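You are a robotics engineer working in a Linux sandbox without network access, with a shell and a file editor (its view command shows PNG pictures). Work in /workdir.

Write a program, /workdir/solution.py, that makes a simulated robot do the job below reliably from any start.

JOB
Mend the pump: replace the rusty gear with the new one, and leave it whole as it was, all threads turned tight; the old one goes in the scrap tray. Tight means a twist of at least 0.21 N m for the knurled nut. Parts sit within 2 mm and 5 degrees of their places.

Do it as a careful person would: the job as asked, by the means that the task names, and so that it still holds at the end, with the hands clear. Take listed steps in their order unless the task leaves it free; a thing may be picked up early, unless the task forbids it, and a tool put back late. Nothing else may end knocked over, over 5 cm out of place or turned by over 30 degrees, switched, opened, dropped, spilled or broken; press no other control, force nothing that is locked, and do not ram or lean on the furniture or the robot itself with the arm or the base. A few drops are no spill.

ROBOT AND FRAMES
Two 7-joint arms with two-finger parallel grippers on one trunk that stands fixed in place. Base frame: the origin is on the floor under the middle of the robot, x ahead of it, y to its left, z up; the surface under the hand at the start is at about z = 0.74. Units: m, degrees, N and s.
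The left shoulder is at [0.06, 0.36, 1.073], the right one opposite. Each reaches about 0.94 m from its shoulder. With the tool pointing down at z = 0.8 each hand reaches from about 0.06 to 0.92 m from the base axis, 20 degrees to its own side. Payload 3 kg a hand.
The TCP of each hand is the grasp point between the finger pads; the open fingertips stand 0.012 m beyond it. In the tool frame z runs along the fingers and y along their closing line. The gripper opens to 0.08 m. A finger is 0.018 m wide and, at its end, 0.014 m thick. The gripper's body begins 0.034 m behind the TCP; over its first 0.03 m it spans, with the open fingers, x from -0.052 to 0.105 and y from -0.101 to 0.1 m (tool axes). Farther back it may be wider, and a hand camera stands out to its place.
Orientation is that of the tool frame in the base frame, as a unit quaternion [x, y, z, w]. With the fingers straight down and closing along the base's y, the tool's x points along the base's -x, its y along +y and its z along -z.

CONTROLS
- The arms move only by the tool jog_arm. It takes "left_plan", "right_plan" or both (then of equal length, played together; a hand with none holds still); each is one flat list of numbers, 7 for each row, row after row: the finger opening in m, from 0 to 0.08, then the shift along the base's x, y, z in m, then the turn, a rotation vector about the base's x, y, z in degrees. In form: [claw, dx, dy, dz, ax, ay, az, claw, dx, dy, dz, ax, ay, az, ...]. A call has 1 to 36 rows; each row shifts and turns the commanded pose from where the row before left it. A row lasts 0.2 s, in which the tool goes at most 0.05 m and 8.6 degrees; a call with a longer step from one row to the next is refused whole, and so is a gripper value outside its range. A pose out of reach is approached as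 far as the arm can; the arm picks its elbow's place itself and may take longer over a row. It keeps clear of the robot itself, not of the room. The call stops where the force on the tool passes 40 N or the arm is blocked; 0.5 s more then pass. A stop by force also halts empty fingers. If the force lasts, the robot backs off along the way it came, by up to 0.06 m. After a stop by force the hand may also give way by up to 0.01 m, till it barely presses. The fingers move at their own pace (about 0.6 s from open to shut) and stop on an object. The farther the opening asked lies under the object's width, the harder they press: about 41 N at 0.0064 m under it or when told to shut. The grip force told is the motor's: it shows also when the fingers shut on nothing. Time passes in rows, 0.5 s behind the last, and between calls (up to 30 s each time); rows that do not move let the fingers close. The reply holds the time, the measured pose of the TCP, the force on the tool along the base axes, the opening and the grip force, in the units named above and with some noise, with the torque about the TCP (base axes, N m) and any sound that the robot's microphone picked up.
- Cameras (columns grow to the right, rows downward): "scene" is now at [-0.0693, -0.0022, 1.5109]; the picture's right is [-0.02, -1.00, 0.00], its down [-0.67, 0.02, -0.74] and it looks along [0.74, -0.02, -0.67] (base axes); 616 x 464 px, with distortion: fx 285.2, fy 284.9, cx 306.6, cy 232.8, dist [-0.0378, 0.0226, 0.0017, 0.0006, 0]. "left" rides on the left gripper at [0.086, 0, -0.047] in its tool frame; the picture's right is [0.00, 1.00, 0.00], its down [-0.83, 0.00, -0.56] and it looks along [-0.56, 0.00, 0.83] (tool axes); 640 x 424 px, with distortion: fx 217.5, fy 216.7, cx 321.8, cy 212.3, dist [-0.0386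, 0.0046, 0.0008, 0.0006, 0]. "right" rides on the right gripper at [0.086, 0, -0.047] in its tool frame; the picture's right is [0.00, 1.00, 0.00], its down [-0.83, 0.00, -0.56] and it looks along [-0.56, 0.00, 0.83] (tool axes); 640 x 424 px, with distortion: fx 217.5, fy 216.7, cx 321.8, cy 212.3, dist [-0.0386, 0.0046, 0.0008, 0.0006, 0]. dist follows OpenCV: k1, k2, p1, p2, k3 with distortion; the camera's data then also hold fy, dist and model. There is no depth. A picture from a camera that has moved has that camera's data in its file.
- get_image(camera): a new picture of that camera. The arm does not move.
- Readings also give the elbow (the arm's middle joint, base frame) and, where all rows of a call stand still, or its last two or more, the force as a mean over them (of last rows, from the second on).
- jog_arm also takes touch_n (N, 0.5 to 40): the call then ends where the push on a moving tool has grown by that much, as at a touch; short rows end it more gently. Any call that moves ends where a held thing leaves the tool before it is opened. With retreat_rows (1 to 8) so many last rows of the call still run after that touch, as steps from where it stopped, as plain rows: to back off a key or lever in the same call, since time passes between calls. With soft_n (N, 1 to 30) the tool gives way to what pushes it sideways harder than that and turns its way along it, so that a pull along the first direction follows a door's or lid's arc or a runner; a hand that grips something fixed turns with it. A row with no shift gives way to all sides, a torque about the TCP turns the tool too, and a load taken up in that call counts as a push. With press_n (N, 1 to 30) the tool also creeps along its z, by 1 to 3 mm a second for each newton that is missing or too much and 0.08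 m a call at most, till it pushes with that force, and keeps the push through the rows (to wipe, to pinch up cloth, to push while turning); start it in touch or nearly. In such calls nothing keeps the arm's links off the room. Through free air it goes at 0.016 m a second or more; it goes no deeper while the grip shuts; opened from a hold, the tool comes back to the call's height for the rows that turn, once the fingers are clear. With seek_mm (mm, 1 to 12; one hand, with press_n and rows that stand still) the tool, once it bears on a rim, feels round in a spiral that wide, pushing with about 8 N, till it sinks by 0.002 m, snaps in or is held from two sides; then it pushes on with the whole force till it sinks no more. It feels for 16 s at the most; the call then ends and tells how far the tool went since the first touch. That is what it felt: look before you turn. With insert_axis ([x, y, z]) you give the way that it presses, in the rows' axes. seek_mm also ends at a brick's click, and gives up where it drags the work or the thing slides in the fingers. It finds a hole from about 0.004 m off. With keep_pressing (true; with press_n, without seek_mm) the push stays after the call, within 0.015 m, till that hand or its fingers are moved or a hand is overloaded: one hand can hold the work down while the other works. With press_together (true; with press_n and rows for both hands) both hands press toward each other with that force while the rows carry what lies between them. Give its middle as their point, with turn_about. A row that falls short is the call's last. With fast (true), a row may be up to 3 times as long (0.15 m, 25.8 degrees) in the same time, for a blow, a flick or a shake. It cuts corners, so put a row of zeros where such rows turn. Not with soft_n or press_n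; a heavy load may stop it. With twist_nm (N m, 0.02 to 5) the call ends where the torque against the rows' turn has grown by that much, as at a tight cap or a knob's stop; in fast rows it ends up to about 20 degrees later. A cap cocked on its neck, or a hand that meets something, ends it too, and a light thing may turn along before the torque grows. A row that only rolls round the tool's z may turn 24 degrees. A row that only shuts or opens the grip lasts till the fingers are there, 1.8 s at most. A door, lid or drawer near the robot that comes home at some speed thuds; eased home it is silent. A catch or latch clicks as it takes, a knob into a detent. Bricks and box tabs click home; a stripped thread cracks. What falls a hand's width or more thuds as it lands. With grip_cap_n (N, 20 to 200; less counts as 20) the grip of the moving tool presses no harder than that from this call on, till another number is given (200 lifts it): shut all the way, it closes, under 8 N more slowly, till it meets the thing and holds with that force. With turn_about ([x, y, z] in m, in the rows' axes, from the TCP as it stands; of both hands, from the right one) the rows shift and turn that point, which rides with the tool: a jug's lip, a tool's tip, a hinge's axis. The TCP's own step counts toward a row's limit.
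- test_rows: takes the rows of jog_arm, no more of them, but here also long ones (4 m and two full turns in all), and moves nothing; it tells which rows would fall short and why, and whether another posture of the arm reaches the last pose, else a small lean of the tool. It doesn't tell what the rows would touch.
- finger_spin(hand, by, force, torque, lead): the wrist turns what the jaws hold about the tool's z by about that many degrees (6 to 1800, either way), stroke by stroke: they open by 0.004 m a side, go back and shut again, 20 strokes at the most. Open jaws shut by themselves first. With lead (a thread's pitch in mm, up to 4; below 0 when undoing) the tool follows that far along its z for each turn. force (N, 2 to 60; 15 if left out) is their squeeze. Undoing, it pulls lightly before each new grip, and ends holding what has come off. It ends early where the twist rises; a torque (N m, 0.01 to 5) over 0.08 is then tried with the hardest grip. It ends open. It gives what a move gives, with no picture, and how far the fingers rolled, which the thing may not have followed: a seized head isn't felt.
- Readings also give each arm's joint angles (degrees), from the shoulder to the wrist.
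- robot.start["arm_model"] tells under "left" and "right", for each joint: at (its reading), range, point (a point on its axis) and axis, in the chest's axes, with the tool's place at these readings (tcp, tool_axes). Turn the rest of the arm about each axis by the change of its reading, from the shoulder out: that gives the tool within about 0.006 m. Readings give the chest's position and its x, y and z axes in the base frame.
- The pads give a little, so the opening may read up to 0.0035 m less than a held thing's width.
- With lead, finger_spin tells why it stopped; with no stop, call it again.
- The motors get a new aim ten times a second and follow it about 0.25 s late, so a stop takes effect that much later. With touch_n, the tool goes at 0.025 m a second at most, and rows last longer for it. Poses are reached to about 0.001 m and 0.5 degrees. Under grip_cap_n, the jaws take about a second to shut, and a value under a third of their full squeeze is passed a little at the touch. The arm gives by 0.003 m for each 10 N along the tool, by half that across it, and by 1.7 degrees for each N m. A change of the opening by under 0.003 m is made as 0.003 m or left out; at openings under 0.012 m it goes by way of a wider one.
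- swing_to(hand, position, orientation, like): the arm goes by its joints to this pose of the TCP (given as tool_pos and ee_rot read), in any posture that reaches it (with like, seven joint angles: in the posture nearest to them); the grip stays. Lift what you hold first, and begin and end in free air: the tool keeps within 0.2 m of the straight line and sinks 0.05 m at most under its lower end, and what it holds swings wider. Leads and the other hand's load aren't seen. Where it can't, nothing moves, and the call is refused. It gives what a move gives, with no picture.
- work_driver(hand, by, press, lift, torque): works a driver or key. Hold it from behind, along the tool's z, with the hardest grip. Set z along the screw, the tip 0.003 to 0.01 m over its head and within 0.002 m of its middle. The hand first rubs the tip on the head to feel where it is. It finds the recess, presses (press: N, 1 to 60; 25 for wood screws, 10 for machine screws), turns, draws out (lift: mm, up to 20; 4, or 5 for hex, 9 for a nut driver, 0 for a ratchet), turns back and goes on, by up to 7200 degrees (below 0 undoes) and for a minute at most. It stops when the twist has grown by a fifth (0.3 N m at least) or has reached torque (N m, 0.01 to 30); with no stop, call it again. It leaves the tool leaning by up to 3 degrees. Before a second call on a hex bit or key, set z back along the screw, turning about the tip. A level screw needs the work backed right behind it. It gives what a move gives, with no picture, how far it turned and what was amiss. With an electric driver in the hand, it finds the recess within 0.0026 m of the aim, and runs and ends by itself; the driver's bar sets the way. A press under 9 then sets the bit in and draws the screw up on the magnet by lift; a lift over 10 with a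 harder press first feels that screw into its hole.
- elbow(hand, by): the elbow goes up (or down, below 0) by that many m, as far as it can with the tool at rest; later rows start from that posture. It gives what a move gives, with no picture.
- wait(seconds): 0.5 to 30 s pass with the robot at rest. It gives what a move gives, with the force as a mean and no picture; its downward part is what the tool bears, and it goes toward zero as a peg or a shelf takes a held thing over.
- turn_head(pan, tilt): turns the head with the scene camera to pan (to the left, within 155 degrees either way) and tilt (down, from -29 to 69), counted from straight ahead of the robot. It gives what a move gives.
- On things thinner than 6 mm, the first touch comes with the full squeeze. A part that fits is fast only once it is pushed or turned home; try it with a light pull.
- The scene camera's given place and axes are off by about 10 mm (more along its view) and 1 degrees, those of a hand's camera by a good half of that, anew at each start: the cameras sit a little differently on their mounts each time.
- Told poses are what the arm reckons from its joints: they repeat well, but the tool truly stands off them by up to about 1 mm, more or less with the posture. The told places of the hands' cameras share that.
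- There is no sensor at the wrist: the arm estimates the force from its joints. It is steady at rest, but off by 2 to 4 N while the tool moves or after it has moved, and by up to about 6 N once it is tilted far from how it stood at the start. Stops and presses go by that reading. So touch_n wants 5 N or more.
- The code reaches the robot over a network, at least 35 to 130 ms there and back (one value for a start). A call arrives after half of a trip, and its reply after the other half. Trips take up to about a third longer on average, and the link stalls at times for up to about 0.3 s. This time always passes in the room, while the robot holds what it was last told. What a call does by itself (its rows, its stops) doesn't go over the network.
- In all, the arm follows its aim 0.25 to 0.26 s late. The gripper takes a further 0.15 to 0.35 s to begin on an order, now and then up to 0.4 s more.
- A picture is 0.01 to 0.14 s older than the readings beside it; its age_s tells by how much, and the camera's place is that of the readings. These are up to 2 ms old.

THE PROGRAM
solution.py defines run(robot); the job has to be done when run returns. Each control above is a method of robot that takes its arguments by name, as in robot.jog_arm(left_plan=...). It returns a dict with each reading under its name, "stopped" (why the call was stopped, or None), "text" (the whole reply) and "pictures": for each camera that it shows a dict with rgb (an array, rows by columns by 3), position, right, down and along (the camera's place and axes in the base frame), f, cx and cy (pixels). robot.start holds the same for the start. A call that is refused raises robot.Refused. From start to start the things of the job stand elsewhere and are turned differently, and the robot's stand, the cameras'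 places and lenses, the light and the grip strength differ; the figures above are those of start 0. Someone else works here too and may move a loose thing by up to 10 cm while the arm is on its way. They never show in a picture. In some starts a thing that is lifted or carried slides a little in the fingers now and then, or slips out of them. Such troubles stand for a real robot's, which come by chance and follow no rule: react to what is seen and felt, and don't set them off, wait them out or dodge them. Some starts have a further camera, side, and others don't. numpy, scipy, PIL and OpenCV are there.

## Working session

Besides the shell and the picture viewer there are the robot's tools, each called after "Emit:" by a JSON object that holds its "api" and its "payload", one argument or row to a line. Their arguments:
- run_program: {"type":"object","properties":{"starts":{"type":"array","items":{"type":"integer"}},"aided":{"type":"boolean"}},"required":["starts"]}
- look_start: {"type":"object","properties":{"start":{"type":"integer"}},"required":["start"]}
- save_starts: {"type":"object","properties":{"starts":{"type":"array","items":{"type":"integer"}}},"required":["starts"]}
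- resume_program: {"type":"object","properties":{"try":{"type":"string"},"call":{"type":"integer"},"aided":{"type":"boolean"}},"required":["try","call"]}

Start 0 reads:
time: 0.0
left_tool_pos: [0.5114, 0.3109, 1.0359]
left_ee_rot: [0.0, 1.0, 0.0, 0.0]
left_contact_force: [0.0, 0.0, 0.0]
left_wrist_torque: [-0.02, 0.02, 0.0]
left_finger_gap: 0.0799
left_gripper_force: 0.1
left_joint angles: [1.5, -13.6, 4.6, 139.2, 1.3, 54.4, 5.2]
left_elbow: [0.065, 0.353, 1.3989]
right_tool_pos: [0.6575, -0.2261, 1.023]
right_ee_rot: [0.001, 1.0, 0.0, 0.001]
right_contact_force: [0.0, 0.0, 0.0]
right_wrist_torque: [-0.02, 0.0, 0.0]
right_finger_gap: 0.0799
right_gripper_force: 0.1
right_joint angles: [8.2, 13.5, 4.7, 108.2, -1.3, 58.3, 13.6]
right_elbow: [0.2109, -0.331, 1.3609]
chest position: [-0.0001, -0.0001, 1.073]
chest axes: [[1.0, 0.0, 0.0], [0.0, 1.0, 0.0], [0.0, 0.0, 1.0]]
head pan, tilt: [-1.3, 42.2]
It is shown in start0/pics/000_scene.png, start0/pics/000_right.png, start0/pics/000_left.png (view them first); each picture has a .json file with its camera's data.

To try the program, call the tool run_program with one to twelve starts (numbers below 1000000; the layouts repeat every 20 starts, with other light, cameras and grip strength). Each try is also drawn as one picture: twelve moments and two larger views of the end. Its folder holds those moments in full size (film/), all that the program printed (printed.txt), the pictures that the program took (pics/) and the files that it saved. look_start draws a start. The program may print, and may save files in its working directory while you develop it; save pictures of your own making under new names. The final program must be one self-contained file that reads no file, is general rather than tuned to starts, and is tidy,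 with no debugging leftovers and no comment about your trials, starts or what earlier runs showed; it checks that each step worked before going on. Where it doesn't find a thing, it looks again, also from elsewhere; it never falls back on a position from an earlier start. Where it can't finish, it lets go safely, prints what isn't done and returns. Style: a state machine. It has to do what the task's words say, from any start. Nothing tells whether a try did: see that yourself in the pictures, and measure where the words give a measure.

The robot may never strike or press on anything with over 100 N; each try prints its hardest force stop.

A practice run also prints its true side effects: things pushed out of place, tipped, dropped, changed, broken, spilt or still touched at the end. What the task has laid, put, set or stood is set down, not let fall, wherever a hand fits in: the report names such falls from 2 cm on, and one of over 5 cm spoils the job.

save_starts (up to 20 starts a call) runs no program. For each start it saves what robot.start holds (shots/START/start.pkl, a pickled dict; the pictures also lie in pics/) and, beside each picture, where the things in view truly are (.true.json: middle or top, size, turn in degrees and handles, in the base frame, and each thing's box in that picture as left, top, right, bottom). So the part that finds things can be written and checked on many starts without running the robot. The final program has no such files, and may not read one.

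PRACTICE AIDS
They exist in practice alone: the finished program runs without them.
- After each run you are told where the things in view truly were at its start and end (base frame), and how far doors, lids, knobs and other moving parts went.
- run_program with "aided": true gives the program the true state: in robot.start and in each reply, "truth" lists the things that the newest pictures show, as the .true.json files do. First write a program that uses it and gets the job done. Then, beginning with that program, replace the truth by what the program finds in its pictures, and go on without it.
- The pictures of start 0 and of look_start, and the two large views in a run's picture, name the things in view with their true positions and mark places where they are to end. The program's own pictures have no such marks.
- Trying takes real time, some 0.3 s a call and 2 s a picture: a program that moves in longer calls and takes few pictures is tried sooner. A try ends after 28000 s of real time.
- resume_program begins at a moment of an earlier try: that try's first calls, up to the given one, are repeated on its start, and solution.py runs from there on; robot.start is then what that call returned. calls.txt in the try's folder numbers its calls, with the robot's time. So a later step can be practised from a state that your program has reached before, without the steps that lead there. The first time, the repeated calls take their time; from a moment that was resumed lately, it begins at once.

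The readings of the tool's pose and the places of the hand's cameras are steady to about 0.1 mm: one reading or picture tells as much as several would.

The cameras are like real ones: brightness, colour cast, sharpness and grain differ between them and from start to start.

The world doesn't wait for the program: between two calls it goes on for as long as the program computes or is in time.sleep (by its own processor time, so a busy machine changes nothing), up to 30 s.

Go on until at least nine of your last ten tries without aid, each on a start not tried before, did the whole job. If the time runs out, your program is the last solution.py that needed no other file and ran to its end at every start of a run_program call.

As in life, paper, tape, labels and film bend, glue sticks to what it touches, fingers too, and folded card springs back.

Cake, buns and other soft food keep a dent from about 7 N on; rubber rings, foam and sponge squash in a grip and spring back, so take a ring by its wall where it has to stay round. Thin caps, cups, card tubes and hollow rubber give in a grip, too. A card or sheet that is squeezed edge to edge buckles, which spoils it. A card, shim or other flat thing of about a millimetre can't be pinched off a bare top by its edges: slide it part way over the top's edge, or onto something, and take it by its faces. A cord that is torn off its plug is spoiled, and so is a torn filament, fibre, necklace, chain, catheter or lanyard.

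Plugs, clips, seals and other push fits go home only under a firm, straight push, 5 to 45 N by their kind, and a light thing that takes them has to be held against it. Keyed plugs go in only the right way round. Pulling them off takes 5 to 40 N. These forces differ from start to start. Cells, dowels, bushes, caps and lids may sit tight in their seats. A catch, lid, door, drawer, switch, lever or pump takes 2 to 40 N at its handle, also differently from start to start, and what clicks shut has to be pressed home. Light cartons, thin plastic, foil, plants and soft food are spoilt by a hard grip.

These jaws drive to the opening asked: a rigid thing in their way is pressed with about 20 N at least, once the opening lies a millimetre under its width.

```bash
cd /workdir; ls -laR . | head -50; cat start0/pics/*.json; nproc; free -g; python3 -c "import cv2, scipy, numpy, sys; print(cv2.__version__, scipy.__version__, numpy.__version__, sys.version)"
```

```text
.:
total 16
drwxr-xr-x  4 agent agent 4096 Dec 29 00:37 .
drwxr-xr-x 22 root  root  4096 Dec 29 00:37 ..
drwxr-xr-x  2 agent agent 4096 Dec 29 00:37 pics
drwxr-xr-x  3 agent agent 4096 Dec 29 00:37 start0

./pics:
total 8
drwxr-xr-x 2 agent agent 4096 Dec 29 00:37 .
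drwxr-xr-x 4 agent agent 4096 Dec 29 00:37 ..

./start0:
total 12
drwxr-xr-x 3 agent agent 4096 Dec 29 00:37 .
drwxr-xr-x 4 agent agent 4096 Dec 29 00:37 ..
drwxr-xr-x 2 agent agent 4096 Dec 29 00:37 pics

./start0/pics:
total 1048
drwxr-xr-x 2 agent agent   4096 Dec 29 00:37 .
drwxr-xr-x 3 agent agent   4096 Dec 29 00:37 ..
-rw-r--r-- 1 agent agent    273 Jan  1  1970 000_left.json
-rw-r--r-- 1 agent agent 330317 Jan  1  1970 000_left.png
-rw-r--r-- 1 agent agent    273 Jan  1  1970 000_right.json
-rw-r--r-- 1 agent agent 350185 Jan  1  1970 000_right.png
-rw-r--r-- 1 agent agent    276 Jan  1  1970 000_scene.json
-rw-r--r-- 1 agent agent 368489 Jan  1  1970 000_scene.png
{"position": [0.4248, 0.3105, 1.0834], "right": [0.0012, 1.0, -0.002], "down": [0.8278, 0.0001, 0.5611], "along": [0.5611, -0.0024, -0.8278], "f": 217.5, "cx": 321.8, "cy": 212.3, "fy": 216.7, "dist": [-0.0386, 0.0046, 0.0008, 0.0006, 0], "model": "radial", "age_s": 0.021}{"position": [0.5719, -0.2269, 1.0704], "right": [0.003, 1.0, -0.0022], "down": [0.827, -0.0012, 0.5621], "along": [0.5621, -0.0035, -0.827], "f": 217.5, "cx": 321.8, "cy": 212.3, "fy": 216.7, "dist": [-0.0386, 0.0046, 0.0008, 0.0006, 0], "model": "radial", "age_s": 0.049}{"position": [-0.0693, -0.0022, 1.5109], "right": [-0.023, -0.9997, 0.0], "down": [-0.6713, 0.0154, -0.741], "along": [0.7408, -0.017, -0.6715], "f": 285.2, "cx": 306.6, "cy": 232.8, "fy": 284.9, "dist": [-0.0378, 0.0226, 0.0017, 0.0006, 0], "model": "radial", "age_s": 0.043}2
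               total        used        free      shared  buff/cache   available
Mem:               3           0           3           0           0           3
Swap:              0           0           0
4.12.0 1.16.1 2.3.5 3.13.15 (main, Aug  5 2026, 12:25:43) [GCC 15.3.0]
```

View /workdir/start0/pics/000_scene.png

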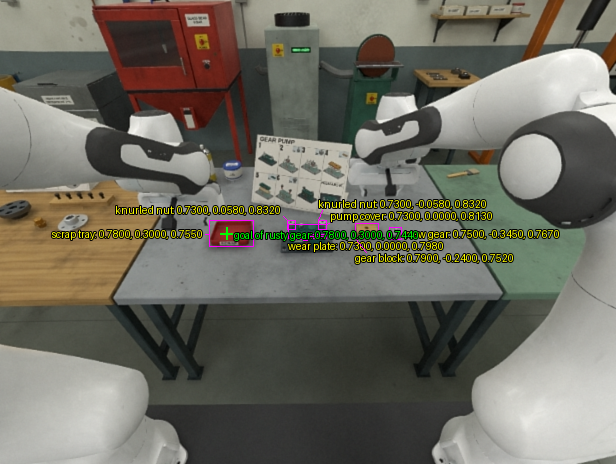

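View /workdir/start0/pics/000_right.png

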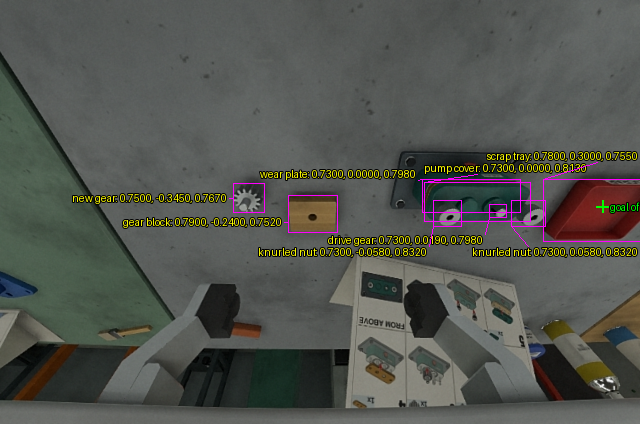

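View /workdir/start0/pics/000_left.png

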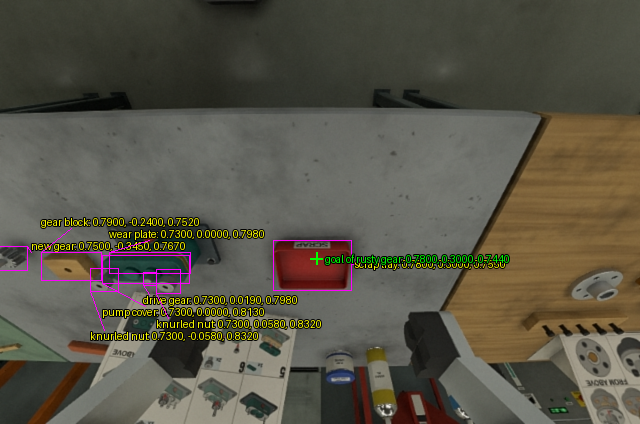

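Emit:
{"api": "save_starts", "payload": {
  "starts": [0,1,2,3,4,5,6,7,8,9,10,11,12,13,14,15,16,17,18,19]
}}

```text
shots/0: start.pkl, pics/000_scene.true.json, pics/000_right.true.json, pics/000_left.true.json
shots/1: start.pkl, pics/000_scene.true.json, pics/000_right.true.json, pics/000_left.true.json, pics/000_side.true.json
shots/2: start.pkl, pics/000_scene.true.json, pics/000_right.true.json, pics/000_left.true.json
shots/3: start.pkl, pics/000_scene.true.json, pics/000_right.true.json, pics/000_left.true.json
shots/4: start.pkl, pics/000_scene.true.json, pics/000_right.true.json, pics/000_left.true.json
shots/5: start.pkl, pics/000_scene.true.json, pics/000_right.true.json, pics/000_left.true.json
shots/6: start.pkl, pics/000_scene.true.json, pics/000_right.true.json, pics/000_left.true.json, pics/000_side.true.json
shots/7: start.pkl, pics/000_scene.true.json, pics/000_right.true.json, pics/000_left.true.json
shots/8: start.pkl, pics/000_scene.true.json, pics/000_right.true.json, pics/000_left.true.json
shots/9: start.pkl, pics/000_scene.true.json, pics/000_right.true.json, pics/000_left.true.json, pics/000_side.true.json
shots/10: start.pkl, pics/000_scene.true.json, pics/000_right.true.json, pics/000_left.true.json, pics/000_side.true.json
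shots/11: start.pkl, pics/000_scene.true.json, pics/000_right.true.json, pics/000_left.true.json
shots/12: start.pkl, pics/000_scene.true.json, pics/000_right.true.json, pics/000_left.true.json
shots/13: start.pkl, pics/000_scene.true.json, pics/000_right.true.json, pics/000_left.true.json
shots/14: start.pkl, pics/000_scene.true.json, pics/000_right.true.json, pics/000_left.true.json
shots/15: start.pkl, pics/000_scene.true.json, pics/000_right.true.json, pics/000_left.true.json, pics/000_side.true.json
shots/16: start.pkl, pics/000_scene.true.json, pics/000_right.true.json, pics/000_left.true.json
shots/17: start.pkl, pics/000_scene.true.json, pics/000_right.true.json, pics/000_left.true.json, pics/000_side.true.json
shots/18: start.pkl, pics/000_scene.true.json, pics/000_right.true.json, pics/000_left.true.json
shots/19: start.pkl, pics/000_scene.true.json, pics/000_right.true.json, pics/000_left.true.json
```

```bash
cd /workdir; ls shots/0 shots/0/pics; cat shots/0/pics/*.true.json; python3 -c "
import pickle
s=pickle.load(open('shots/0/start.pkl','rb'))
for k,v in s.items():
    if k=='pictures':
        for c,p in v.items(): print(c,{a:(b if a!='rgb' else b.shape) for a,b in p.items()})
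    else: print(k,repr(v))
"
```

```text
shots/0:
pics
start.pkl

shots/0/pics:
000_left.json
000_left.png
000_left.true.json
000_right.json
000_right.png
000_right.true.json
000_scene.json
000_scene.png
000_scene.true.json
{"time_s": 0.0, "things": [{"name": "drive gear", "centre": [0.73, 0.019, 0.798], "size": [0.045, 0.045, 0.079], "yaw": -90.0, "tilt": 0, "foot_top_z": [0.759, 0.838], "box": [143, 272, 156, 285]}, {"name": "new gear", "centre": [0.75, -0.345, 0.767], "size": [0.045, 0.045, 0.055], "yaw": -123.0, "tilt": 0, "foot_top_z": [0.74, 0.795], "box": [-6, 246, 27, 270]}, {"name": "wear plate", "centre": [0.73, 0.0, 0.798], "size": [0.14, 0.058, 0.008], "yaw": -90.0, "tilt": 0, "foot_top_z": [0.794, 0.802], "box": [109, 252, 190, 273]}, {"name": "pump cover", "centre": [0.73, 0.0, 0.813], "size": [0.14, 0.058, 0.022], "yaw": -90.0, "tilt": 0, "foot_top_z": [0.802, 0.824], "box": [102, 255, 189, 283]}, {"name": "knurled nut", "centre": [0.73, 0.058, 0.832], "size": [0.028, 0.028, 0.032], "yaw": -90.0, "tilt": 0, "foot_top_z": [0.816, 0.848], "box": [156, 269, 180, 293]}, {"name": "knurled nut", "centre": [0.73, -0.058, 0.832], "size": [0.028, 0.028, 0.032], "yaw": -90.0, "tilt": 0, "foot_top_z": [0.816, 0.848], "box": [90, 268, 118, 291]}, {"name": "scrap", "top": [0.78, 0.3, 0.744], "size": [0.14, 0.11], "yaw": -90.0}, {"name": "gear block", "centre": [0.79, -0.24, 0.752], "size": [0.082, 0.064, 0.024], "yaw": -90.0, "tilt": 0, "foot_top_z": [0.74, 0.764], "box": [41, 252, 101, 280]}, {"name": "scrap tray", "centre": [0.78, 0.3, 0.755], "size": [0.15, 0.12, 0.03], "yaw": -90.0, "tilt": 0, "foot_top_z": [0.74, 0.77], "box": [273, 240, 351, 290]}]}{"time_s": 0.0, "things": [{"name": "drive gear", "centre": [0.73, 0.019, 0.798], "size": [0.045, 0.045, 0.079], "yaw":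 -90.0, "tilt": 0, "foot_top_z": [0.759, 0.838], "box": [489, 204, 506, 217]}, {"name": "new gear", "centre": [0.75, -0.345, 0.767], "size": [0.045, 0.045, 0.055], "yaw": -123.0, "tilt": 0, "foot_top_z": [0.74, 0.795], "box": [233, 183, 264, 212]}, {"name": "wear plate", "centre": [0.73, 0.0, 0.798], "size": [0.14, 0.058, 0.008], "yaw": -90.0, "tilt": 0, "foot_top_z": [0.794, 0.802], "box": [422, 179, 520, 212]}, {"name": "pump cover", "centre": [0.73, 0.0, 0.813], "size": [0.14, 0.058, 0.022], "yaw": -90.0, "tilt": 0, "foot_top_z": [0.802, 0.824], "box": [424, 182, 530, 221]}, {"name": "knurled nut", "centre": [0.73, 0.058, 0.832], "size": [0.028, 0.028, 0.032], "yaw": -90.0, "tilt": 0, "foot_top_z": [0.816, 0.848], "box": [511, 200, 545, 226]}, {"name": "knurled nut", "centre": [0.73, -0.058, 0.832], "size": [0.028, 0.028, 0.032], "yaw": -90.0, "tilt": 0, "foot_top_z": [0.816, 0.848], "box": [433, 200, 461, 226]}, {"name": "scrap", "top": [0.78, 0.3, 0.744], "size": [0.14, 0.11], "yaw": -90.0}, {"name": "gear block", "centre": [0.79, -0.24, 0.752], "size": [0.082, 0.064, 0.024], "yaw": -90.0, "tilt": 0, "foot_top_z": [0.74, 0.764], "box": [288, 195, 337, 232]}, {"name": "scrap tray", "centre": [0.78, 0.3, 0.755], "size": [0.15, 0.12, 0.03], "yaw": -90.0, "tilt": 0, "foot_top_z": [0.74, 0.77], "box": [543, 179, 652, 241]}]}{"time_s": 0.0, "things": [{"name": "drive gear", "centre": [0.73, 0.019, 0.798], "size": [0.045, 0.045, 0.079], "yaw": -90.0, "tilt": 0, "foot_top_z": [0.759, 0.838]}, {"name": "new gear", "centre": [0.75, -0.345, 0.767], "size": [0.045, 0.045, 0.055], "yaw": -123.0, "tilt": 0, "foot_top_z": [0.74, 0.795], "box": [389, 227, 401, 239]}, {"name": "wear plate", "centre": [0.73, 0.0, 0.798], "size": [0.14, 0.058, 0.008], "yaw": -90.0, "tilt": 0, "foot_top_z":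 [0.794, 0.802], "box": [288, 234, 326, 238]}, {"name": "pump cover", "centre": [0.73, 0.0, 0.813], "size": [0.14, 0.058, 0.022], "yaw": -90.0, "tilt": 0, "foot_top_z": [0.802, 0.824], "box": [288, 224, 326, 236]}, {"name": "knurled nut", "centre": [0.73, 0.058, 0.832], "size": [0.028, 0.028, 0.032], "yaw": -90.0, "tilt": 0, "foot_top_z": [0.816, 0.848], "box": [287, 220, 295, 229]}, {"name": "knurled nut", "centre": [0.73, -0.058, 0.832], "size": [0.028, 0.028, 0.032], "yaw": -90.0, "tilt": 0, "foot_top_z": [0.816, 0.848], "box": [318, 220, 326, 229]}, {"name": "scrap", "top": [0.78, 0.3, 0.744], "size": [0.14, 0.11], "yaw": -90.0}, {"name": "gear block", "centre": [0.79, -0.24, 0.752], "size": [0.082, 0.064, 0.024], "yaw": -90.0, "tilt": 0, "foot_top_z": [0.74, 0.764], "box": [355, 223, 378, 238]}, {"name": "scrap tray", "centre": [0.78, 0.3, 0.755], "size": [0.15, 0.12, 0.03], "yaw": -90.0, "tilt": 0, "foot_top_z": [0.74, 0.77], "box": [209, 220, 253, 246]}]}stopped None
text 'time: 0.0\nleft_tool_pos: [0.5114, 0.3109, 1.0359]\nleft_ee_rot: [0.0, 1.0, 0.0, 0.0]\nleft_contact_force: [0.0, 0.0, 0.0]\nleft_wrist_torque: [-0.02, 0.02, 0.0]\nleft_finger_gap: 0.0799\nleft_gripper_force: 0.1\nleft_joint angles: [1.5, -13.6, 4.6, 139.2, 1.3, 54.4, 5.2]\nleft_elbow: [0.065, 0.353, 1.3989]\nright_tool_pos: [0.6575, -0.2261, 1.023]\nright_ee_rot: [0.001, 1.0, 0.0, 0.001]\nright_contact_force: [0.0, 0.0, 0.0]\nright_wrist_torque: [-0.02, 0.0, 0.0]\nright_finger_gap: 0.0799\nright_gripper_force: 0.1\nright_joint angles: [8.2, 13.5, 4.7, 108.2, -1.3, 58.3, 13.6]\nright_elbow: [0.2109, -0.331, 1.3609]\nchest position: [-0.0001, -0.0001, 1.073]\nchest axes: [[1.0, 0.0, 0.0], [0.0, 1.0, 0.0], [0.0, 0.0, 1.0]]\nhead pan, tilt: [-1.3, 42.2]'
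time 0.0
left_tool_pos [0.5114, 0.3109, 1.0359]
left_ee_rot [0.0, 1.0, 0.0, 0.0]
left_contact_force [0.0, 0.0, 0.0]
left_wrist_torque [-0.02, 0.02, 0.0]
left_finger_gap 0.0799
left_gripper_force 0.1
left_joint angles [1.5, -13.6, 4.6, 139.2, 1.3, 54.4, 5.2]
left_elbow [0.065, 0.353, 1.3989]
right_tool_pos [0.6575, -0.2261, 1.023]
right_ee_rot [0.001, 1.0, 0.0, 0.001]
right_contact_force [0.0, 0.0, 0.0]
right_wrist_torque [-0.02, 0.0, 0.0]
right_finger_gap 0.0799
right_gripper_force 0.1
right_joint angles [8.2, 13.5, 4.7, 108.2, -1.3, 58.3, 13.6]
right_elbow [0.2109, -0.331, 1.3609]
chest position [-0.0001, -0.0001, 1.073]
chest axes [[1.0, 0.0, 0.0], [0.0, 1.0, 0.0], [0.0, 0.0, 1.0]]
head pan, tilt [-1.3, 42.2]
scene {'position': array([-0.0693, -0.0022,  1.5109]), 'right': array([-0.023 , -0.9997,  0.    ]), 'down': array([-0.6713,  0.0154, -0.741 ]), 'along': array([ 0.7408, -0.017 , -0.6715]), 'f': 285.2, 'cx': 306.6, 'cy': 232.8, 'fy': 284.9, 'dist': array([-0.0378,  0.0226,  0.0017,  0.0006,  0.    ]), 'model': 'radial', 'age_s': 0.043, 'rgb': (464, 616, 3)}
right {'position': array([ 0.5719, -0.2269,  1.0704]), 'right': array([ 0.003 ,  1.    , -0.0022]), 'down': array([ 0.827 , -0.0012,  0.5621]), 'along': array([ 0.5621, -0.0035, -0.827 ]), 'f': 217.5, 'cx': 321.8, 'cy': 212.3, 'fy': 216.7, 'dist': array([-0.0386,  0.0046,  0.0008,  0.0006,  0.    ]), 'model': 'radial', 'age_s': 0.049, 'rgb': (424, 640, 3)}
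left {'position': array([0.4248, 0.3105, 1.0834]), 'right': array([ 0.0012,  1.    , -0.002 ]), 'down': array([8.278e-01, 1.000e-04, 5.611e-01]), 'along': array([ 0.5611, -0.0024, -0.8278]), 'f': 217.5, 'cx': 321.8, 'cy': 212.3, 'fy': 216.7, 'dist': array([-0.0386,  0.0046,  0.0008,  0.0006,  0.    ]), 'model': 'radial', 'age_s': 0.021, 'rgb': (424, 640, 3)}
arm_model {'left': {'at': [1.46, -13.62, 4.61, 139.21, 1.35, 54.39, 5.15], 'range': [[-164.0, 164.0], [-99.0, 99.0], [-164.0, 164.0], [6.0, 174.0], [-164.0, 164.0], [-33.0, 179.0], [-209.0, 119.0]], 'point': [[0.06, 0.36, 0.0], [0.06, 0.36, 0.0], [-0.0144, 0.3619, 0.3071], [0.0653, 0.3532, 0.3265], [0.4239, 0.3189, 0.1699], [0.4239, 0.3189, 0.1699], [0.5115, 0.3109, 0.0629]], 'axis': [[0.0, 0.0, -1.0], [0.0255, 0.9997, 0.0], [0.2354, -0.006, -0.9719], [0.1036, 0.9944, 0.0189], [-0.8096, 0.0732, 0.5824], [0.09, 0.9959, -0.0002], [0.0002, 0.0001, 1.0]], 'slides': [False, False, False, False, False, False, False], 'tcp': [0.5115, 0.3109, -0.0371], 'tool_axes': [[-1.0, 0.0002, 0.0002], [0.0002, 1.0, -0.0001], [-0.0002, -0.0001, -1.0]]}, 'right': {'at': [8.21, 13.52, 4.74, 108.17, -1.32, 58.3, 13.62], 'range': [[-164.0, 164.0], [-99.0, 99.0], [-164.0, 164.0], [6.0, 174.0], [-164.0, 164.0], [-33.0, 179.0], [-209.0, 119.0]], 'point': [[0.06, -0.36, 0.0], [0.06, -0.36, 0.0], [0.1331, -0.3495, 0.3072], [0.2112, -0.3313, 0.288], [0.5716, -0.2467, 0.1568], [0.5716, -0.2467, 0.1568], [0.6573, -0.2261, 0.0499]], 'axis': [[0.0, 0.0, 1.0], [-0.1428, 0.9898, 0.0], [0.2313, 0.0334, 0.9723], [-0.2218, 0.9749, 0.0193], [0.8278, 0.1988, -0.5246], [-0.2337, 0.9723, -0.0003], [0.0011, -0.0001, -1.0]], 'slides': [False, False, False, False, False, False, False], 'tcp': [0.6574, -0.2261, -0.0501], 'tool_axes': [[-1.0, 0.0018, -0.0011], [0.0018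, 1.0, -0.0001], [0.0011, -0.0001, -1.0]]}}
```

```bash
cd /workdir; cat > show_truth.py <<'E'
import json,glob,pickle,sys
for s in range(20):
    st=pickle.load(open(f'shots/{s}/start.pkl','rb'))
    th={}
    for f in glob.glob(f'shots/{s}/pics/*.true.json'):
        for t in json.load(open(f))['things']:
            th[(t['name'],tuple(t.get('centre',t.get('top'))))]=t
    print('==',s, 'L',st['left_tool_pos'],st['left_ee_rot'],'R',st['right_tool_pos'],st['right_ee_rot'],st['chest position'],st['head pan, tilt'], list(st['pictures']))
    for k in sorted(th):
        t=th[k]
        print('   ',k[0].ljust(14),k[1],t['size'],t['yaw'],t.get('foot_top_z'))
E
python3 show_truth.py
```

```text
== 0 L [0.5114, 0.3109, 1.0359] [0.0, 1.0, 0.0, 0.0] R [0.6575, -0.2261, 1.023] [0.001, 1.0, 0.0, 0.001] [-0.0001, -0.0001, 1.073] [-1.3, 42.2] ['scene', 'right', 'left']
    drive gear     (0.73, 0.019, 0.798) [0.045, 0.045, 0.079] -90.0 [0.759, 0.838]
    gear block     (0.79, -0.24, 0.752) [0.082, 0.064, 0.024] -90.0 [0.74, 0.764]
    knurled nut    (0.73, -0.058, 0.832) [0.028, 0.028, 0.032] -90.0 [0.816, 0.848]
    knurled nut    (0.73, 0.058, 0.832) [0.028, 0.028, 0.032] -90.0 [0.816, 0.848]
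    new gear       (0.75, -0.345, 0.767) [0.045, 0.045, 0.055] -123.0 [0.74, 0.795]
    pump cover     (0.73, 0.0, 0.813) [0.14, 0.058, 0.022] -90.0 [0.802, 0.824]
    scrap          (0.78, 0.3, 0.744) [0.14, 0.11] -90.0 None
    scrap tray     (0.78, 0.3, 0.755) [0.15, 0.12, 0.03] -90.0 [0.74, 0.77]
    wear plate     (0.73, 0.0, 0.798) [0.14, 0.058, 0.008] -90.0 [0.794, 0.802]Traceback (most recent call last):
  File "/workdir/show_truth.py", line 8, in <module>
    print('==',s, 'L',st['left_tool_pos'],st['left_ee_rot'],'R',st['right_tool_pos'],st['right_ee_rot'],st['chest position'],st['head pan, tilt'], list(st['pictures']))
                                                                                                                             ~~^^^^^^^^^^^^^^^^^^
KeyError: 'head pan, tilt'
```

```bash
cd /workdir; sed -i "s/st\['head pan, tilt'\]/st.get('head pan, tilt')/; s/st\['chest position'\]/st.get('chest position')/" show_truth.py; python3 show_truth.py
```

```text
== 0 L [0.5114, 0.3109, 1.0359] [0.0, 1.0, 0.0, 0.0] R [0.6575, -0.2261, 1.023] [0.001, 1.0, 0.0, 0.001] [-0.0001, -0.0001, 1.073] [-1.3, 42.2] ['scene', 'right', 'left']
    drive gear     (0.73, 0.019, 0.798) [0.045, 0.045, 0.079] -90.0 [0.759, 0.838]
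    gear block     (0.79, -0.24, 0.752) [0.082, 0.064, 0.024] -90.0 [0.74, 0.764]
    knurled nut    (0.73, -0.058, 0.832) [0.028, 0.028, 0.032] -90.0 [0.816, 0.848]
    knurled nut    (0.73, 0.058, 0.832) [0.028, 0.028, 0.032] -90.0 [0.816, 0.848]
    new gear       (0.75, -0.345, 0.767) [0.045, 0.045, 0.055] -123.0 [0.74, 0.795]
    pump cover     (0.73, 0.0, 0.813) [0.14, 0.058, 0.022] -90.0 [0.802, 0.824]
    scrap          (0.78, 0.3, 0.744) [0.14, 0.11] -90.0 None
    scrap tray     (0.78, 0.3, 0.755) [0.15, 0.12, 0.03] -90.0 [0.74, 0.77]
    wear plate     (0.73, 0.0, 0.798) [0.14, 0.058, 0.008] -90.0 [0.794, 0.802]
== 1 L [0.6133, 0.2426, 1.0422] [0.0, 1.0, 0.0, 0.0] R [0.4987, -0.2613, 1.1151] [0.0, 1.0, 0.0, 0.0] [-0.0, -0.0001, 1.073] None ['scene', 'right', 'left', 'side']
    drive gear     (0.63, -0.081, 0.798) [0.045, 0.045, 0.079] -90.0 [0.759, 0.838]
    gear block     (0.739, -0.279, 0.752) [0.082, 0.064, 0.024] -98.0 [0.74, 0.764]
    knurled nut    (0.63, -0.158, 0.832) [0.028, 0.028, 0.032] -90.0 [0.816, 0.848]
    knurled nut    (0.63, -0.042, 0.832) [0.028, 0.028, 0.032] -90.0 [0.816, 0.848]
    new gear       (0.666, -0.258, 0.762) [0.045, 0.045, 0.055] 86.0 [0.73, 0.793]
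    pump cover     (0.63, -0.1, 0.813) [0.14, 0.058, 0.022] -90.0 [0.802, 0.824]
    scrap          (0.68, 0.2, 0.744) [0.14, 0.11] -90.0 None
    scrap tray     (0.68, 0.2, 0.755) [0.15, 0.12, 0.03] -90.0 [0.74, 0.77]
    wear plate     (0.63, -0.1, 0.798) [0.14, 0.058, 0.008] -90.0 [0.794, 0.802]
== 2 L [0.6212, 0.2891, 1.0283] [0.0, 1.0, 0.0, -0.001] R [0.5828, -0.2558, 1.0267] [0.0, 1.0, 0.001, 0.001] [0.0, 0.0001, 1.073] [-4.8, 45.1] ['scene', 'right', 'left']
    drive gear     (0.63, -0.081, 0.798) [0.045, 0.045, 0.079] -90.0 [0.759, 0.838]
    gear block     (0.69, -0.34, 0.752) [0.082, 0.064, 0.024] -90.0 [0.74, 0.764]
    gear pump leaflet (0.914, -0.156, 0.873) [0.42, 0.193, 0.265] -102.0 [0.74, 1.005]
    knurled nut    (0.63, -0.158, 0.832) [0.028, 0.028, 0.032] -90.0 [0.816, 0.848]
    knurled nut    (0.63, -0.042, 0.832) [0.028, 0.028, 0.032] -90.0 [0.816, 0.848]
    new gear       (0.57, -0.302, 0.767) [0.045, 0.045, 0.055] 82.0 [0.74, 0.795]
    pump cover     (0.63, -0.1, 0.813) [0.14, 0.058, 0.022] -90.0 [0.802, 0.824]
    scrap          (0.68, 0.2, 0.744) [0.14, 0.11] -90.0 None
    scrap tray     (0.68, 0.2, 0.755) [0.15, 0.12, 0.03] -90.0 [0.74, 0.77]
    wear plate     (0.63, -0.1, 0.798) [0.14, 0.058, 0.008] -90.0 [0.794, 0.802]
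== 3 L [0.5, 0.2317, 1.0241] [0.0, 1.0, 0.0, 0.0] R [0.4847, -0.2784, 1.1176] [0.0, 1.0, 0.0, 0.0] [-0.0, 0.0001, 1.0731] [-7.6, 45.8] ['scene', 'right', 'left']
    drive gear     (0.63, -0.081, 0.798) [0.045, 0.045, 0.079] -90.0 [0.759, 0.838]
    gear block     (0.69, -0.34, 0.752) [0.082, 0.064, 0.024] -90.0 [0.74, 0.764]
    knurled nut    (0.63, -0.158, 0.832) [0.028, 0.028, 0.032] -90.0 [0.816, 0.848]
    knurled nut    (0.63, -0.042, 0.832) [0.028, 0.028, 0.032] -90.0 [0.816, 0.848]
    new gear       (0.58, -0.298, 0.767) [0.045, 0.045, 0.055] -177.0 [0.74, 0.795]
    pump cover     (0.63, -0.1, 0.813) [0.14, 0.058, 0.022] -90.0 [0.802, 0.824]
    scrap          (0.68, 0.2, 0.744) [0.14, 0.11] -90.0 None
    scrap tray     (0.68, 0.2, 0.755) [0.15, 0.12, 0.03] -90.0 [0.74, 0.77]
    wear plate     (0.63, -0.1, 0.798) [0.14, 0.058, 0.008] -90.0 [0.794, 0.802]
== 4 L [0.5757, 0.1459, 1.117] [-0.002, 1.0, 0.001, 0.0] R [0.6041, -0.3022, 1.0462] [0.0, 1.0, 0.0, 0.0] [-0.0001, -0.0001, 1.073] [-12.9, 44.1] ['scene', 'right', 'left']
    drive gear     (0.68, -0.131, 0.798) [0.045, 0.045, 0.079] -90.0 [0.759, 0.838]
    gear block     (0.74, -0.39, 0.752) [0.082, 0.064, 0.024] -90.0 [0.74, 0.764]
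    gear pump leaflet (0.951, -0.132, 0.873) [0.42, 0.193, 0.265] -92.0 [0.74, 1.005]
    knurled nut    (0.68, -0.208, 0.832) [0.028, 0.028, 0.032] -90.0 [0.816, 0.848]
    knurled nut    (0.68, -0.092, 0.832) [0.028, 0.028, 0.032] -90.0 [0.816, 0.848]
    new gear       (0.688, -0.491, 0.767) [0.045, 0.045, 0.055] 124.0 [0.74, 0.795]
    pump cover     (0.68, -0.15, 0.813) [0.14, 0.058, 0.022] -90.0 [0.802, 0.824]
    scrap          (0.73, 0.15, 0.744) [0.14, 0.11] -90.0 None
    scrap tray     (0.73, 0.15, 0.755) [0.15, 0.12, 0.03] -90.0 [0.74, 0.77]
    wear plate     (0.68, -0.15, 0.798) [0.14, 0.058, 0.008] -90.0 [0.794, 0.802]
== 5 L [0.6413, 0.2367, 1.0456] [0.0, 1.0, 0.0, 0.0] R [0.6082, -0.2643, 1.0449] [0.0, 1.0, 0.0, 0.0] [-0.0001, 0.0, 1.073] [-0.7, 45.1] ['scene', 'right', 'left']
    drive gear     (0.63, -0.081, 0.798) [0.045, 0.045, 0.079] -90.0 [0.759, 0.838]
    gear block     (0.69, -0.34, 0.752) [0.082, 0.064, 0.024] -90.0 [0.74, 0.764]
    gear pump leaflet (0.887, -0.163, 0.873) [0.42, 0.193, 0.265] -95.0 [0.74, 1.005]
    knurled nut    (0.63, -0.158, 0.832) [0.028, 0.028, 0.032] -90.0 [0.816, 0.848]
    knurled nut    (0.63, -0.042, 0.832) [0.028, 0.028, 0.032] -90.0 [0.816, 0.848]
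    new gear       (0.608, -0.31, 0.767) [0.045, 0.045, 0.055] -154.0 [0.74, 0.795]
    pump cover     (0.63, -0.1, 0.813) [0.14, 0.058, 0.022] -90.0 [0.802, 0.824]
    scrap          (0.68, 0.2, 0.744) [0.14, 0.11] -90.0 None
    scrap tray     (0.68, 0.2, 0.755) [0.15, 0.12, 0.03] -90.0 [0.74, 0.77]
    wear plate     (0.63, -0.1, 0.798) [0.14, 0.058, 0.008] -90.0 [0.794, 0.802]
== 6 L [0.5608, 0.2613, 1.0797] [0.0, 1.0, 0.0, 0.0] R [0.5095, -0.2223, 1.0683] [0.0, 1.0, 0.0, 0.0] [-0.0, 0.0, 1.0729] None ['scene', 'right', 'left', 'side']
    drive gear     (0.73, -0.081, 0.798) [0.045, 0.045, 0.079] -90.0 [0.759, 0.838]
    gear block     (0.79, -0.34, 0.752) [0.082, 0.064, 0.024] -90.0 [0.74, 0.764]
    knurled nut    (0.73, -0.158, 0.832) [0.028, 0.028, 0.032] -90.0 [0.816, 0.848]
    knurled nut    (0.73, -0.042, 0.832) [0.028, 0.028, 0.032] -90.0 [0.816, 0.848]
    new gear       (0.627, -0.111, 0.767) [0.045, 0.045, 0.055] 17.0 [0.74, 0.795]
    pump cover     (0.73, -0.1, 0.813) [0.14, 0.058, 0.022] -90.0 [0.802, 0.824]
    scrap          (0.78, 0.2, 0.744) [0.14, 0.11] -90.0 None
    scrap tray     (0.78, 0.2, 0.755) [0.15, 0.12, 0.03] -90.0 [0.74, 0.77]
    wear plate     (0.73, -0.1, 0.798) [0.14, 0.058, 0.008] -90.0 [0.794, 0.802]
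== 7 L [0.4865, 0.2128, 1.0526] [0.0, 1.0, 0.0, 0.0] R [0.4872, -0.1828, 1.1027] [0.0, 1.0, 0.0, 0.0] [0.0001, -0.0001, 1.0729] [3.3, 41.9] ['scene', 'right', 'left']
    drive gear     (0.73, -0.081, 0.798) [0.045, 0.045, 0.079] -90.0 [0.759, 0.838]
    knurled nut    (0.73, -0.158, 0.832) [0.028, 0.028, 0.032] -90.0 [0.816, 0.848]
    knurled nut    (0.73, -0.042, 0.832) [0.028, 0.028, 0.032] -90.0 [0.816, 0.848]
    new gear       (0.839, -0.21, 0.767) [0.045, 0.045, 0.055] -94.0 [0.74, 0.795]
    pump cover     (0.73, -0.1, 0.813) [0.14, 0.058, 0.022] -90.0 [0.802, 0.824]
    scrap          (0.78, 0.2, 0.744) [0.14, 0.11] -90.0 None
    scrap tray     (0.78, 0.2, 0.755) [0.15, 0.12, 0.03] -90.0 [0.74, 0.77]
    wear plate     (0.73, -0.1, 0.798) [0.14, 0.058, 0.008] -90.0 [0.794, 0.802]
== 8 L [0.4059, 0.0569, 1.1082] [0.001, 1.0, 0.0, -0.001] R [0.4938, -0.3426, 1.0622] [0.001, 1.0, 0.0, 0.001] [-0.0, 0.0002, 1.0729] [-8.8, 44.7] ['scene', 'right', 'left']
    drive gear     (0.63, -0.181, 0.798) [0.045, 0.045, 0.079] -90.0 [0.759, 0.838]
    gear block     (0.69, -0.44, 0.752) [0.082, 0.064, 0.024] -90.0 [0.74, 0.764]
    knurled nut    (0.63, -0.258, 0.832) [0.028, 0.028, 0.032] -90.0 [0.816, 0.848]
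    knurled nut    (0.63, -0.142, 0.832) [0.028, 0.028, 0.032] -90.0 [0.816, 0.848]
    new gear       (0.76, -0.24, 0.767) [0.045, 0.045, 0.055] 31.0 [0.74, 0.795]
    pump cover     (0.63, -0.2, 0.813) [0.14, 0.058, 0.022] -90.0 [0.802, 0.824]
    scrap          (0.68, 0.1, 0.744) [0.14, 0.11] -90.0 None
    wear plate     (0.63, -0.2, 0.798) [0.14, 0.058, 0.008] -90.0 [0.794, 0.802]
== 9 L [0.4979, 0.1327, 1.0624] [0.0, 1.0, 0.0, -0.001] R [0.5989, -0.3563, 1.111] [0.0, 1.0, 0.0, 0.0] [0.0001, 0.0001, 1.0729] None ['scene', 'right', 'left', 'side']
    drive gear     (0.63, -0.181, 0.798) [0.045, 0.045, 0.079] -90.0 [0.759, 0.838]
    gear block     (0.69, -0.44, 0.752) [0.082, 0.064, 0.024] -90.0 [0.74, 0.764]
    knurled nut    (0.63, -0.258, 0.832) [0.028, 0.028, 0.032] -90.0 [0.816, 0.848]
    knurled nut    (0.63, -0.142, 0.832) [0.028, 0.028, 0.032] -90.0 [0.816, 0.848]
    new gear       (0.74, -0.299, 0.767) [0.045, 0.045, 0.055] -57.0 [0.74, 0.795]
    pump cover     (0.63, -0.2, 0.813) [0.14, 0.058, 0.022] -90.0 [0.802, 0.824]
    scrap          (0.68, 0.1, 0.744) [0.14, 0.11] -90.0 None
    scrap tray     (0.68, 0.1, 0.755) [0.15, 0.12, 0.03] -90.0 [0.74, 0.77]
    wear plate     (0.63, -0.2, 0.798) [0.14, 0.058, 0.008] -90.0 [0.794, 0.802]
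== 10 L [0.5602, 0.1217, 1.1112] [0.0, 1.0, 0.0, 0.0] R [0.4591, -0.2868, 1.0183] [0.0, 1.0, 0.0, 0.0] [0.0, -0.0001, 1.073] [-6.4, 43.4] ['scene', 'right', 'left', 'side']
    drive gear     (0.68, -0.181, 0.798) [0.045, 0.045, 0.079] -90.0 [0.759, 0.838]
    gear block     (0.74, -0.44, 0.752) [0.082, 0.064, 0.024] -90.0 [0.74, 0.764]
    knurled nut    (0.68, -0.258, 0.832) [0.028, 0.028, 0.032] -90.0 [0.816, 0.848]
    knurled nut    (0.68, -0.142, 0.832) [0.028, 0.028, 0.032] -90.0 [0.816, 0.848]
    new gear       (0.824, -0.543, 0.767) [0.045, 0.045, 0.055] 68.0 [0.74, 0.795]
    pump cover     (0.68, -0.2, 0.813) [0.14, 0.058, 0.022] -90.0 [0.802, 0.824]
    scrap          (0.73, 0.1, 0.744) [0.14, 0.11] -90.0 None
    scrap tray     (0.73, 0.1, 0.755) [0.15, 0.12, 0.03] -90.0 [0.74, 0.77]
    wear plate     (0.68, -0.2, 0.798) [0.14, 0.058, 0.008] -90.0 [0.794, 0.802]
== 11 L [0.6367, 0.2438, 1.0966] [0.0, 1.0, -0.001, 0.0] R [0.5879, -0.3071, 1.0466] [0.0, 1.0, 0.0, 0.001] [-0.0001, -0.0, 1.0731] [-7.8, 45.9] ['scene', 'right', 'left']
    drive gear     (0.63, -0.081, 0.798) [0.045, 0.045, 0.079] -90.0 [0.759, 0.838]
    gear block     (0.69, -0.34, 0.752) [0.082, 0.064, 0.024] -90.0 [0.74, 0.764]
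    knurled nut    (0.63, -0.158, 0.832) [0.028, 0.028, 0.032] -90.0 [0.816, 0.848]
    knurled nut    (0.63, -0.042, 0.832) [0.028, 0.028, 0.032] -90.0 [0.816, 0.848]
    new gear       (0.777, -0.342, 0.767) [0.045, 0.045, 0.055] -131.0 [0.74, 0.795]
    pump cover     (0.63, -0.1, 0.813) [0.14, 0.058, 0.022] -90.0 [0.802, 0.824]
    scrap          (0.68, 0.2, 0.744) [0.14, 0.11] -90.0 None
    scrap tray     (0.68, 0.2, 0.755) [0.15, 0.12, 0.03] -90.0 [0.74, 0.77]
    wear plate     (0.63, -0.1, 0.798) [0.14, 0.058, 0.008] -90.0 [0.794, 0.802]
== 12 L [0.6285, 0.1652, 1.0595] [0.0, 1.0, 0.0, 0.0] R [0.6069, -0.3418, 1.0284] [0.0, 1.0, 0.0, 0.0] [-0.0, 0.0, 1.073] [6.8, 46.4] ['scene', 'right', 'left']
    drive gear     (0.63, -0.081, 0.798) [0.045, 0.045, 0.079] -90.0 [0.759, 0.838]
    gear block     (0.69, -0.34, 0.752) [0.082, 0.064, 0.024] -90.0 [0.74, 0.764]
    gear pump leaflet (0.92, -0.127, 0.873) [0.42, 0.193, 0.265] -87.0 [0.74, 1.005]
    knurled nut    (0.63, -0.158, 0.832) [0.028, 0.028, 0.032] -90.0 [0.816, 0.848]
    knurled nut    (0.63, -0.042, 0.832) [0.028, 0.028, 0.032] -90.0 [0.816, 0.848]
    new gear       (0.733, -0.112, 0.767) [0.045, 0.045, 0.055] -104.0 [0.74, 0.795]
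    pump cover     (0.63, -0.1, 0.813) [0.14, 0.058, 0.022] -90.0 [0.802, 0.824]
    scrap          (0.68, 0.2, 0.744) [0.14, 0.11] -90.0 None
    scrap tray     (0.68, 0.2, 0.755) [0.15, 0.12, 0.03] -90.0 [0.74, 0.77]
    wear plate     (0.63, -0.1, 0.798) [0.14, 0.058, 0.008] -90.0 [0.794, 0.802]
== 13 L [0.4774, 0.2162, 1.0965] [0.0, 1.0, 0.0, 0.0] R [0.5852, -0.1524, 1.0306] [-0.001, 1.0, -0.002, 0.001] [-0.0001, 0.0002, 1.0729] [9.5, 42.6] ['scene', 'right', 'left']
    drive gear     (0.68, 0.019, 0.798) [0.045, 0.045, 0.079] -90.0 [0.759, 0.838]
    gear block     (0.74, -0.24, 0.752) [0.082, 0.064, 0.024] -90.0 [0.74, 0.764]
    knurled nut    (0.68, -0.058, 0.832) [0.028, 0.028, 0.032] -90.0 [0.816, 0.848]
    knurled nut    (0.68, 0.058, 0.832) [0.028, 0.028, 0.032] -90.0 [0.816, 0.848]
    new gear       (0.798, 0.093, 0.767) [0.045, 0.045, 0.055] -139.0 [0.74, 0.795]
    pump cover     (0.68, 0.0, 0.813) [0.14, 0.058, 0.022] -90.0 [0.802, 0.824]
    scrap          (0.73, 0.3, 0.744) [0.14, 0.11] -90.0 None
    scrap tray     (0.73, 0.3, 0.755) [0.15, 0.12, 0.03] -90.0 [0.74, 0.77]
    wear plate     (0.68, 0.0, 0.798) [0.14, 0.058, 0.008] -90.0 [0.794, 0.802]
== 14 L [0.6184, 0.1941, 1.1205] [0.0, 1.0, 0.0, 0.0] R [0.4273, -0.3029, 1.0614] [0.0, 1.0, 0.0, 0.0] [0.0, -0.0001, 1.0732] [-10.9, 30.6] ['scene', 'right', 'left']
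    drive gear     (0.73, -0.131, 0.798) [0.045, 0.045, 0.079] -90.0 [0.759, 0.838]
    knurled nut    (0.73, -0.208, 0.832) [0.028, 0.028, 0.032] -90.0 [0.816, 0.848]
    knurled nut    (0.73, -0.092, 0.832) [0.028, 0.028, 0.032] -90.0 [0.816, 0.848]
    new gear       (0.718, -0.348, 0.767) [0.045, 0.045, 0.055] -40.0 [0.74, 0.795]
    pump cover     (0.73, -0.15, 0.813) [0.14, 0.058, 0.022] -90.0 [0.802, 0.824]
    scrap          (0.78, 0.15, 0.744) [0.14, 0.11] -90.0 None
    scrap tray     (0.78, 0.15, 0.755) [0.15, 0.12, 0.03] -90.0 [0.74, 0.77]
    wear plate     (0.73, -0.15, 0.798) [0.14, 0.058, 0.008] -90.0 [0.794, 0.802]
== 15 L [0.4725, 0.252, 1.0352] [0.0, 1.0, 0.0, 0.0] R [0.515, -0.217, 1.1115] [0.0, 1.0, 0.0, 0.0] [0.0002, 0.0001, 1.073] [3.3, 43.6] ['scene', 'right', 'left', 'side']
    drive gear     (0.63, -0.031, 0.798) [0.045, 0.045, 0.079] -90.0 [0.759, 0.838]
    gear block     (0.69, -0.29, 0.752) [0.082, 0.064, 0.024] -90.0 [0.74, 0.764]
    knurled nut    (0.63, -0.108, 0.832) [0.028, 0.028, 0.032] -90.0 [0.816, 0.848]
    knurled nut    (0.63, 0.008, 0.832) [0.028, 0.028, 0.032] -90.0 [0.816, 0.848]
    new gear       (0.739, -0.129, 0.767) [0.045, 0.045, 0.055] -21.0 [0.74, 0.795]
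    pump cover     (0.63, -0.05, 0.813) [0.14, 0.058, 0.022] -90.0 [0.802, 0.824]
    scrap          (0.68, 0.25, 0.744) [0.14, 0.11] -90.0 None
    scrap tray     (0.68, 0.25, 0.755) [0.15, 0.12, 0.03] -90.0 [0.74, 0.77]
    wear plate     (0.63, -0.05, 0.798) [0.14, 0.058, 0.008] -90.0 [0.794, 0.802]
== 16 L [0.5606, 0.2253, 1.0608] [0.0, 1.0, 0.0, 0.0] R [0.5273, -0.2363, 1.0371] [0.003, 1.0, 0.001, 0.001] [-0.0001, 0.0003, 1.0731] [2.4, 47.8] ['scene', 'right', 'left']
    drive gear     (0.63, -0.081, 0.798) [0.045, 0.045, 0.079] -90.0 [0.759, 0.838]
    gear block     (0.69, -0.34, 0.752) [0.082, 0.064, 0.024] -90.0 [0.74, 0.764]
    gear pump leaflet (0.881, -0.105, 0.873) [0.42, 0.193, 0.265] -92.0 [0.74, 1.005]
    knurled nut    (0.63, -0.158, 0.832) [0.028, 0.028, 0.032] -90.0 [0.816, 0.848]
    knurled nut    (0.63, -0.042, 0.832) [0.028, 0.028, 0.032] -90.0 [0.816, 0.848]
    new gear       (0.731, -0.079, 0.767) [0.045, 0.045, 0.055] -176.0 [0.74, 0.795]
    pump cover     (0.63, -0.1, 0.813) [0.14, 0.058, 0.022] -90.0 [0.802, 0.824]
    scrap          (0.68, 0.2, 0.744) [0.14, 0.11] -90.0 None
    scrap tray     (0.68, 0.2, 0.755) [0.15, 0.12, 0.03] -90.0 [0.74, 0.77]
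    wear plate     (0.63, -0.1, 0.798) [0.14, 0.058, 0.008] -90.0 [0.794, 0.802]
== 17 L [0.6757, 0.1437, 1.017] [0.001, 1.0, 0.0, 0.0] R [0.5816, -0.3516, 1.0563] [0.0, 1.0, 0.0, 0.0] [-0.0, 0.0, 1.0729] None ['scene', 'right', 'left', 'side']
    drive gear     (0.63, -0.131, 0.798) [0.045, 0.045, 0.079] -90.0 [0.759, 0.838]
    gear block     (0.69, -0.39, 0.752) [0.082, 0.064, 0.024] -90.0 [0.74, 0.764]
    gear pump leaflet (0.907, -0.036, 0.873) [0.42, 0.193, 0.265] -101.0 [0.74, 1.005]
    knurled nut    (0.63, -0.208, 0.832) [0.028, 0.028, 0.032] -90.0 [0.816, 0.848]
    knurled nut    (0.63, -0.092, 0.832) [0.028, 0.028, 0.032] -90.0 [0.816, 0.848]
    new gear       (0.845, -0.366, 0.767) [0.045, 0.045, 0.055] -55.0 [0.74, 0.795]
    pump cover     (0.63, -0.15, 0.813) [0.14, 0.058, 0.022] -90.0 [0.802, 0.824]
    scrap          (0.68, 0.15, 0.744) [0.14, 0.11] -90.0 None
    scrap tray     (0.68, 0.15, 0.755) [0.15, 0.12, 0.03] -90.0 [0.74, 0.77]
    wear plate     (0.63, -0.15, 0.798) [0.14, 0.058, 0.008] -90.0 [0.794, 0.802]
== 18 L [0.5062, 0.1563, 1.0289] [0.0, 1.0, 0.0, 0.0] R [0.4977, -0.2613, 1.0546] [-0.002, 1.0, -0.002, -0.001] [-0.0, -0.0001, 1.0729] [-6.3, 46.0] ['scene', 'right', 'left']
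    drive gear     (0.63, -0.131, 0.798) [0.045, 0.045, 0.079] -90.0 [0.759, 0.838]
    gear block     (0.69, -0.39, 0.752) [0.082, 0.064, 0.024] -90.0 [0.74, 0.764]
    gear pump leaflet (0.848, -0.25, 0.873) [0.42, 0.193, 0.265] -93.0 [0.74, 1.005]
    knurled nut    (0.63, -0.208, 0.832) [0.028, 0.028, 0.032] -90.0 [0.816, 0.848]
    knurled nut    (0.63, -0.092, 0.832) [0.028, 0.028, 0.032] -90.0 [0.816, 0.848]
    new gear       (0.588, -0.367, 0.767) [0.045, 0.045, 0.055] -71.0 [0.74, 0.795]
    pump cover     (0.63, -0.15, 0.813) [0.14, 0.058, 0.022] -90.0 [0.802, 0.824]
    scrap          (0.68, 0.15, 0.744) [0.14, 0.11] -90.0 None
    scrap tray     (0.68, 0.15, 0.755) [0.15, 0.12, 0.03] -90.0 [0.74, 0.77]
    wear plate     (0.63, -0.15, 0.798) [0.14, 0.058, 0.008] -90.0 [0.794, 0.802]
== 19 L [0.6214, 0.1799, 1.1183] [0.0, 1.0, 0.0, 0.0] R [0.5139, -0.3139, 1.065] [0.0, 1.0, 0.0, 0.0] [0.0, 0.0, 1.0731] [1.9, 42.8] ['scene', 'right', 'left']
    drive gear     (0.73, -0.131, 0.798) [0.045, 0.045, 0.079] -90.0 [0.759, 0.838]
    gear block     (0.79, -0.39, 0.752) [0.082, 0.064, 0.024] -90.0 [0.74, 0.764]
    knurled nut    (0.73, -0.208, 0.832) [0.028, 0.028, 0.032] -90.0 [0.816, 0.848]
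    knurled nut    (0.73, -0.092, 0.832) [0.028, 0.028, 0.032] -90.0 [0.816, 0.848]
    new gear       (0.801, -0.514, 0.767) [0.045, 0.045, 0.055] -20.0 [0.74, 0.795]
    pump cover     (0.73, -0.15, 0.813) [0.14, 0.058, 0.022] -90.0 [0.802, 0.824]
    scrap          (0.78, 0.15, 0.744) [0.14, 0.11] -90.0 None
    scrap tray     (0.78, 0.15, 0.755) [0.15, 0.12, 0.03] -90.0 [0.74, 0.77]
    wear plate     (0.73, -0.15, 0.798) [0.14, 0.058, 0.008] -90.0 [0.794, 0.802]
```

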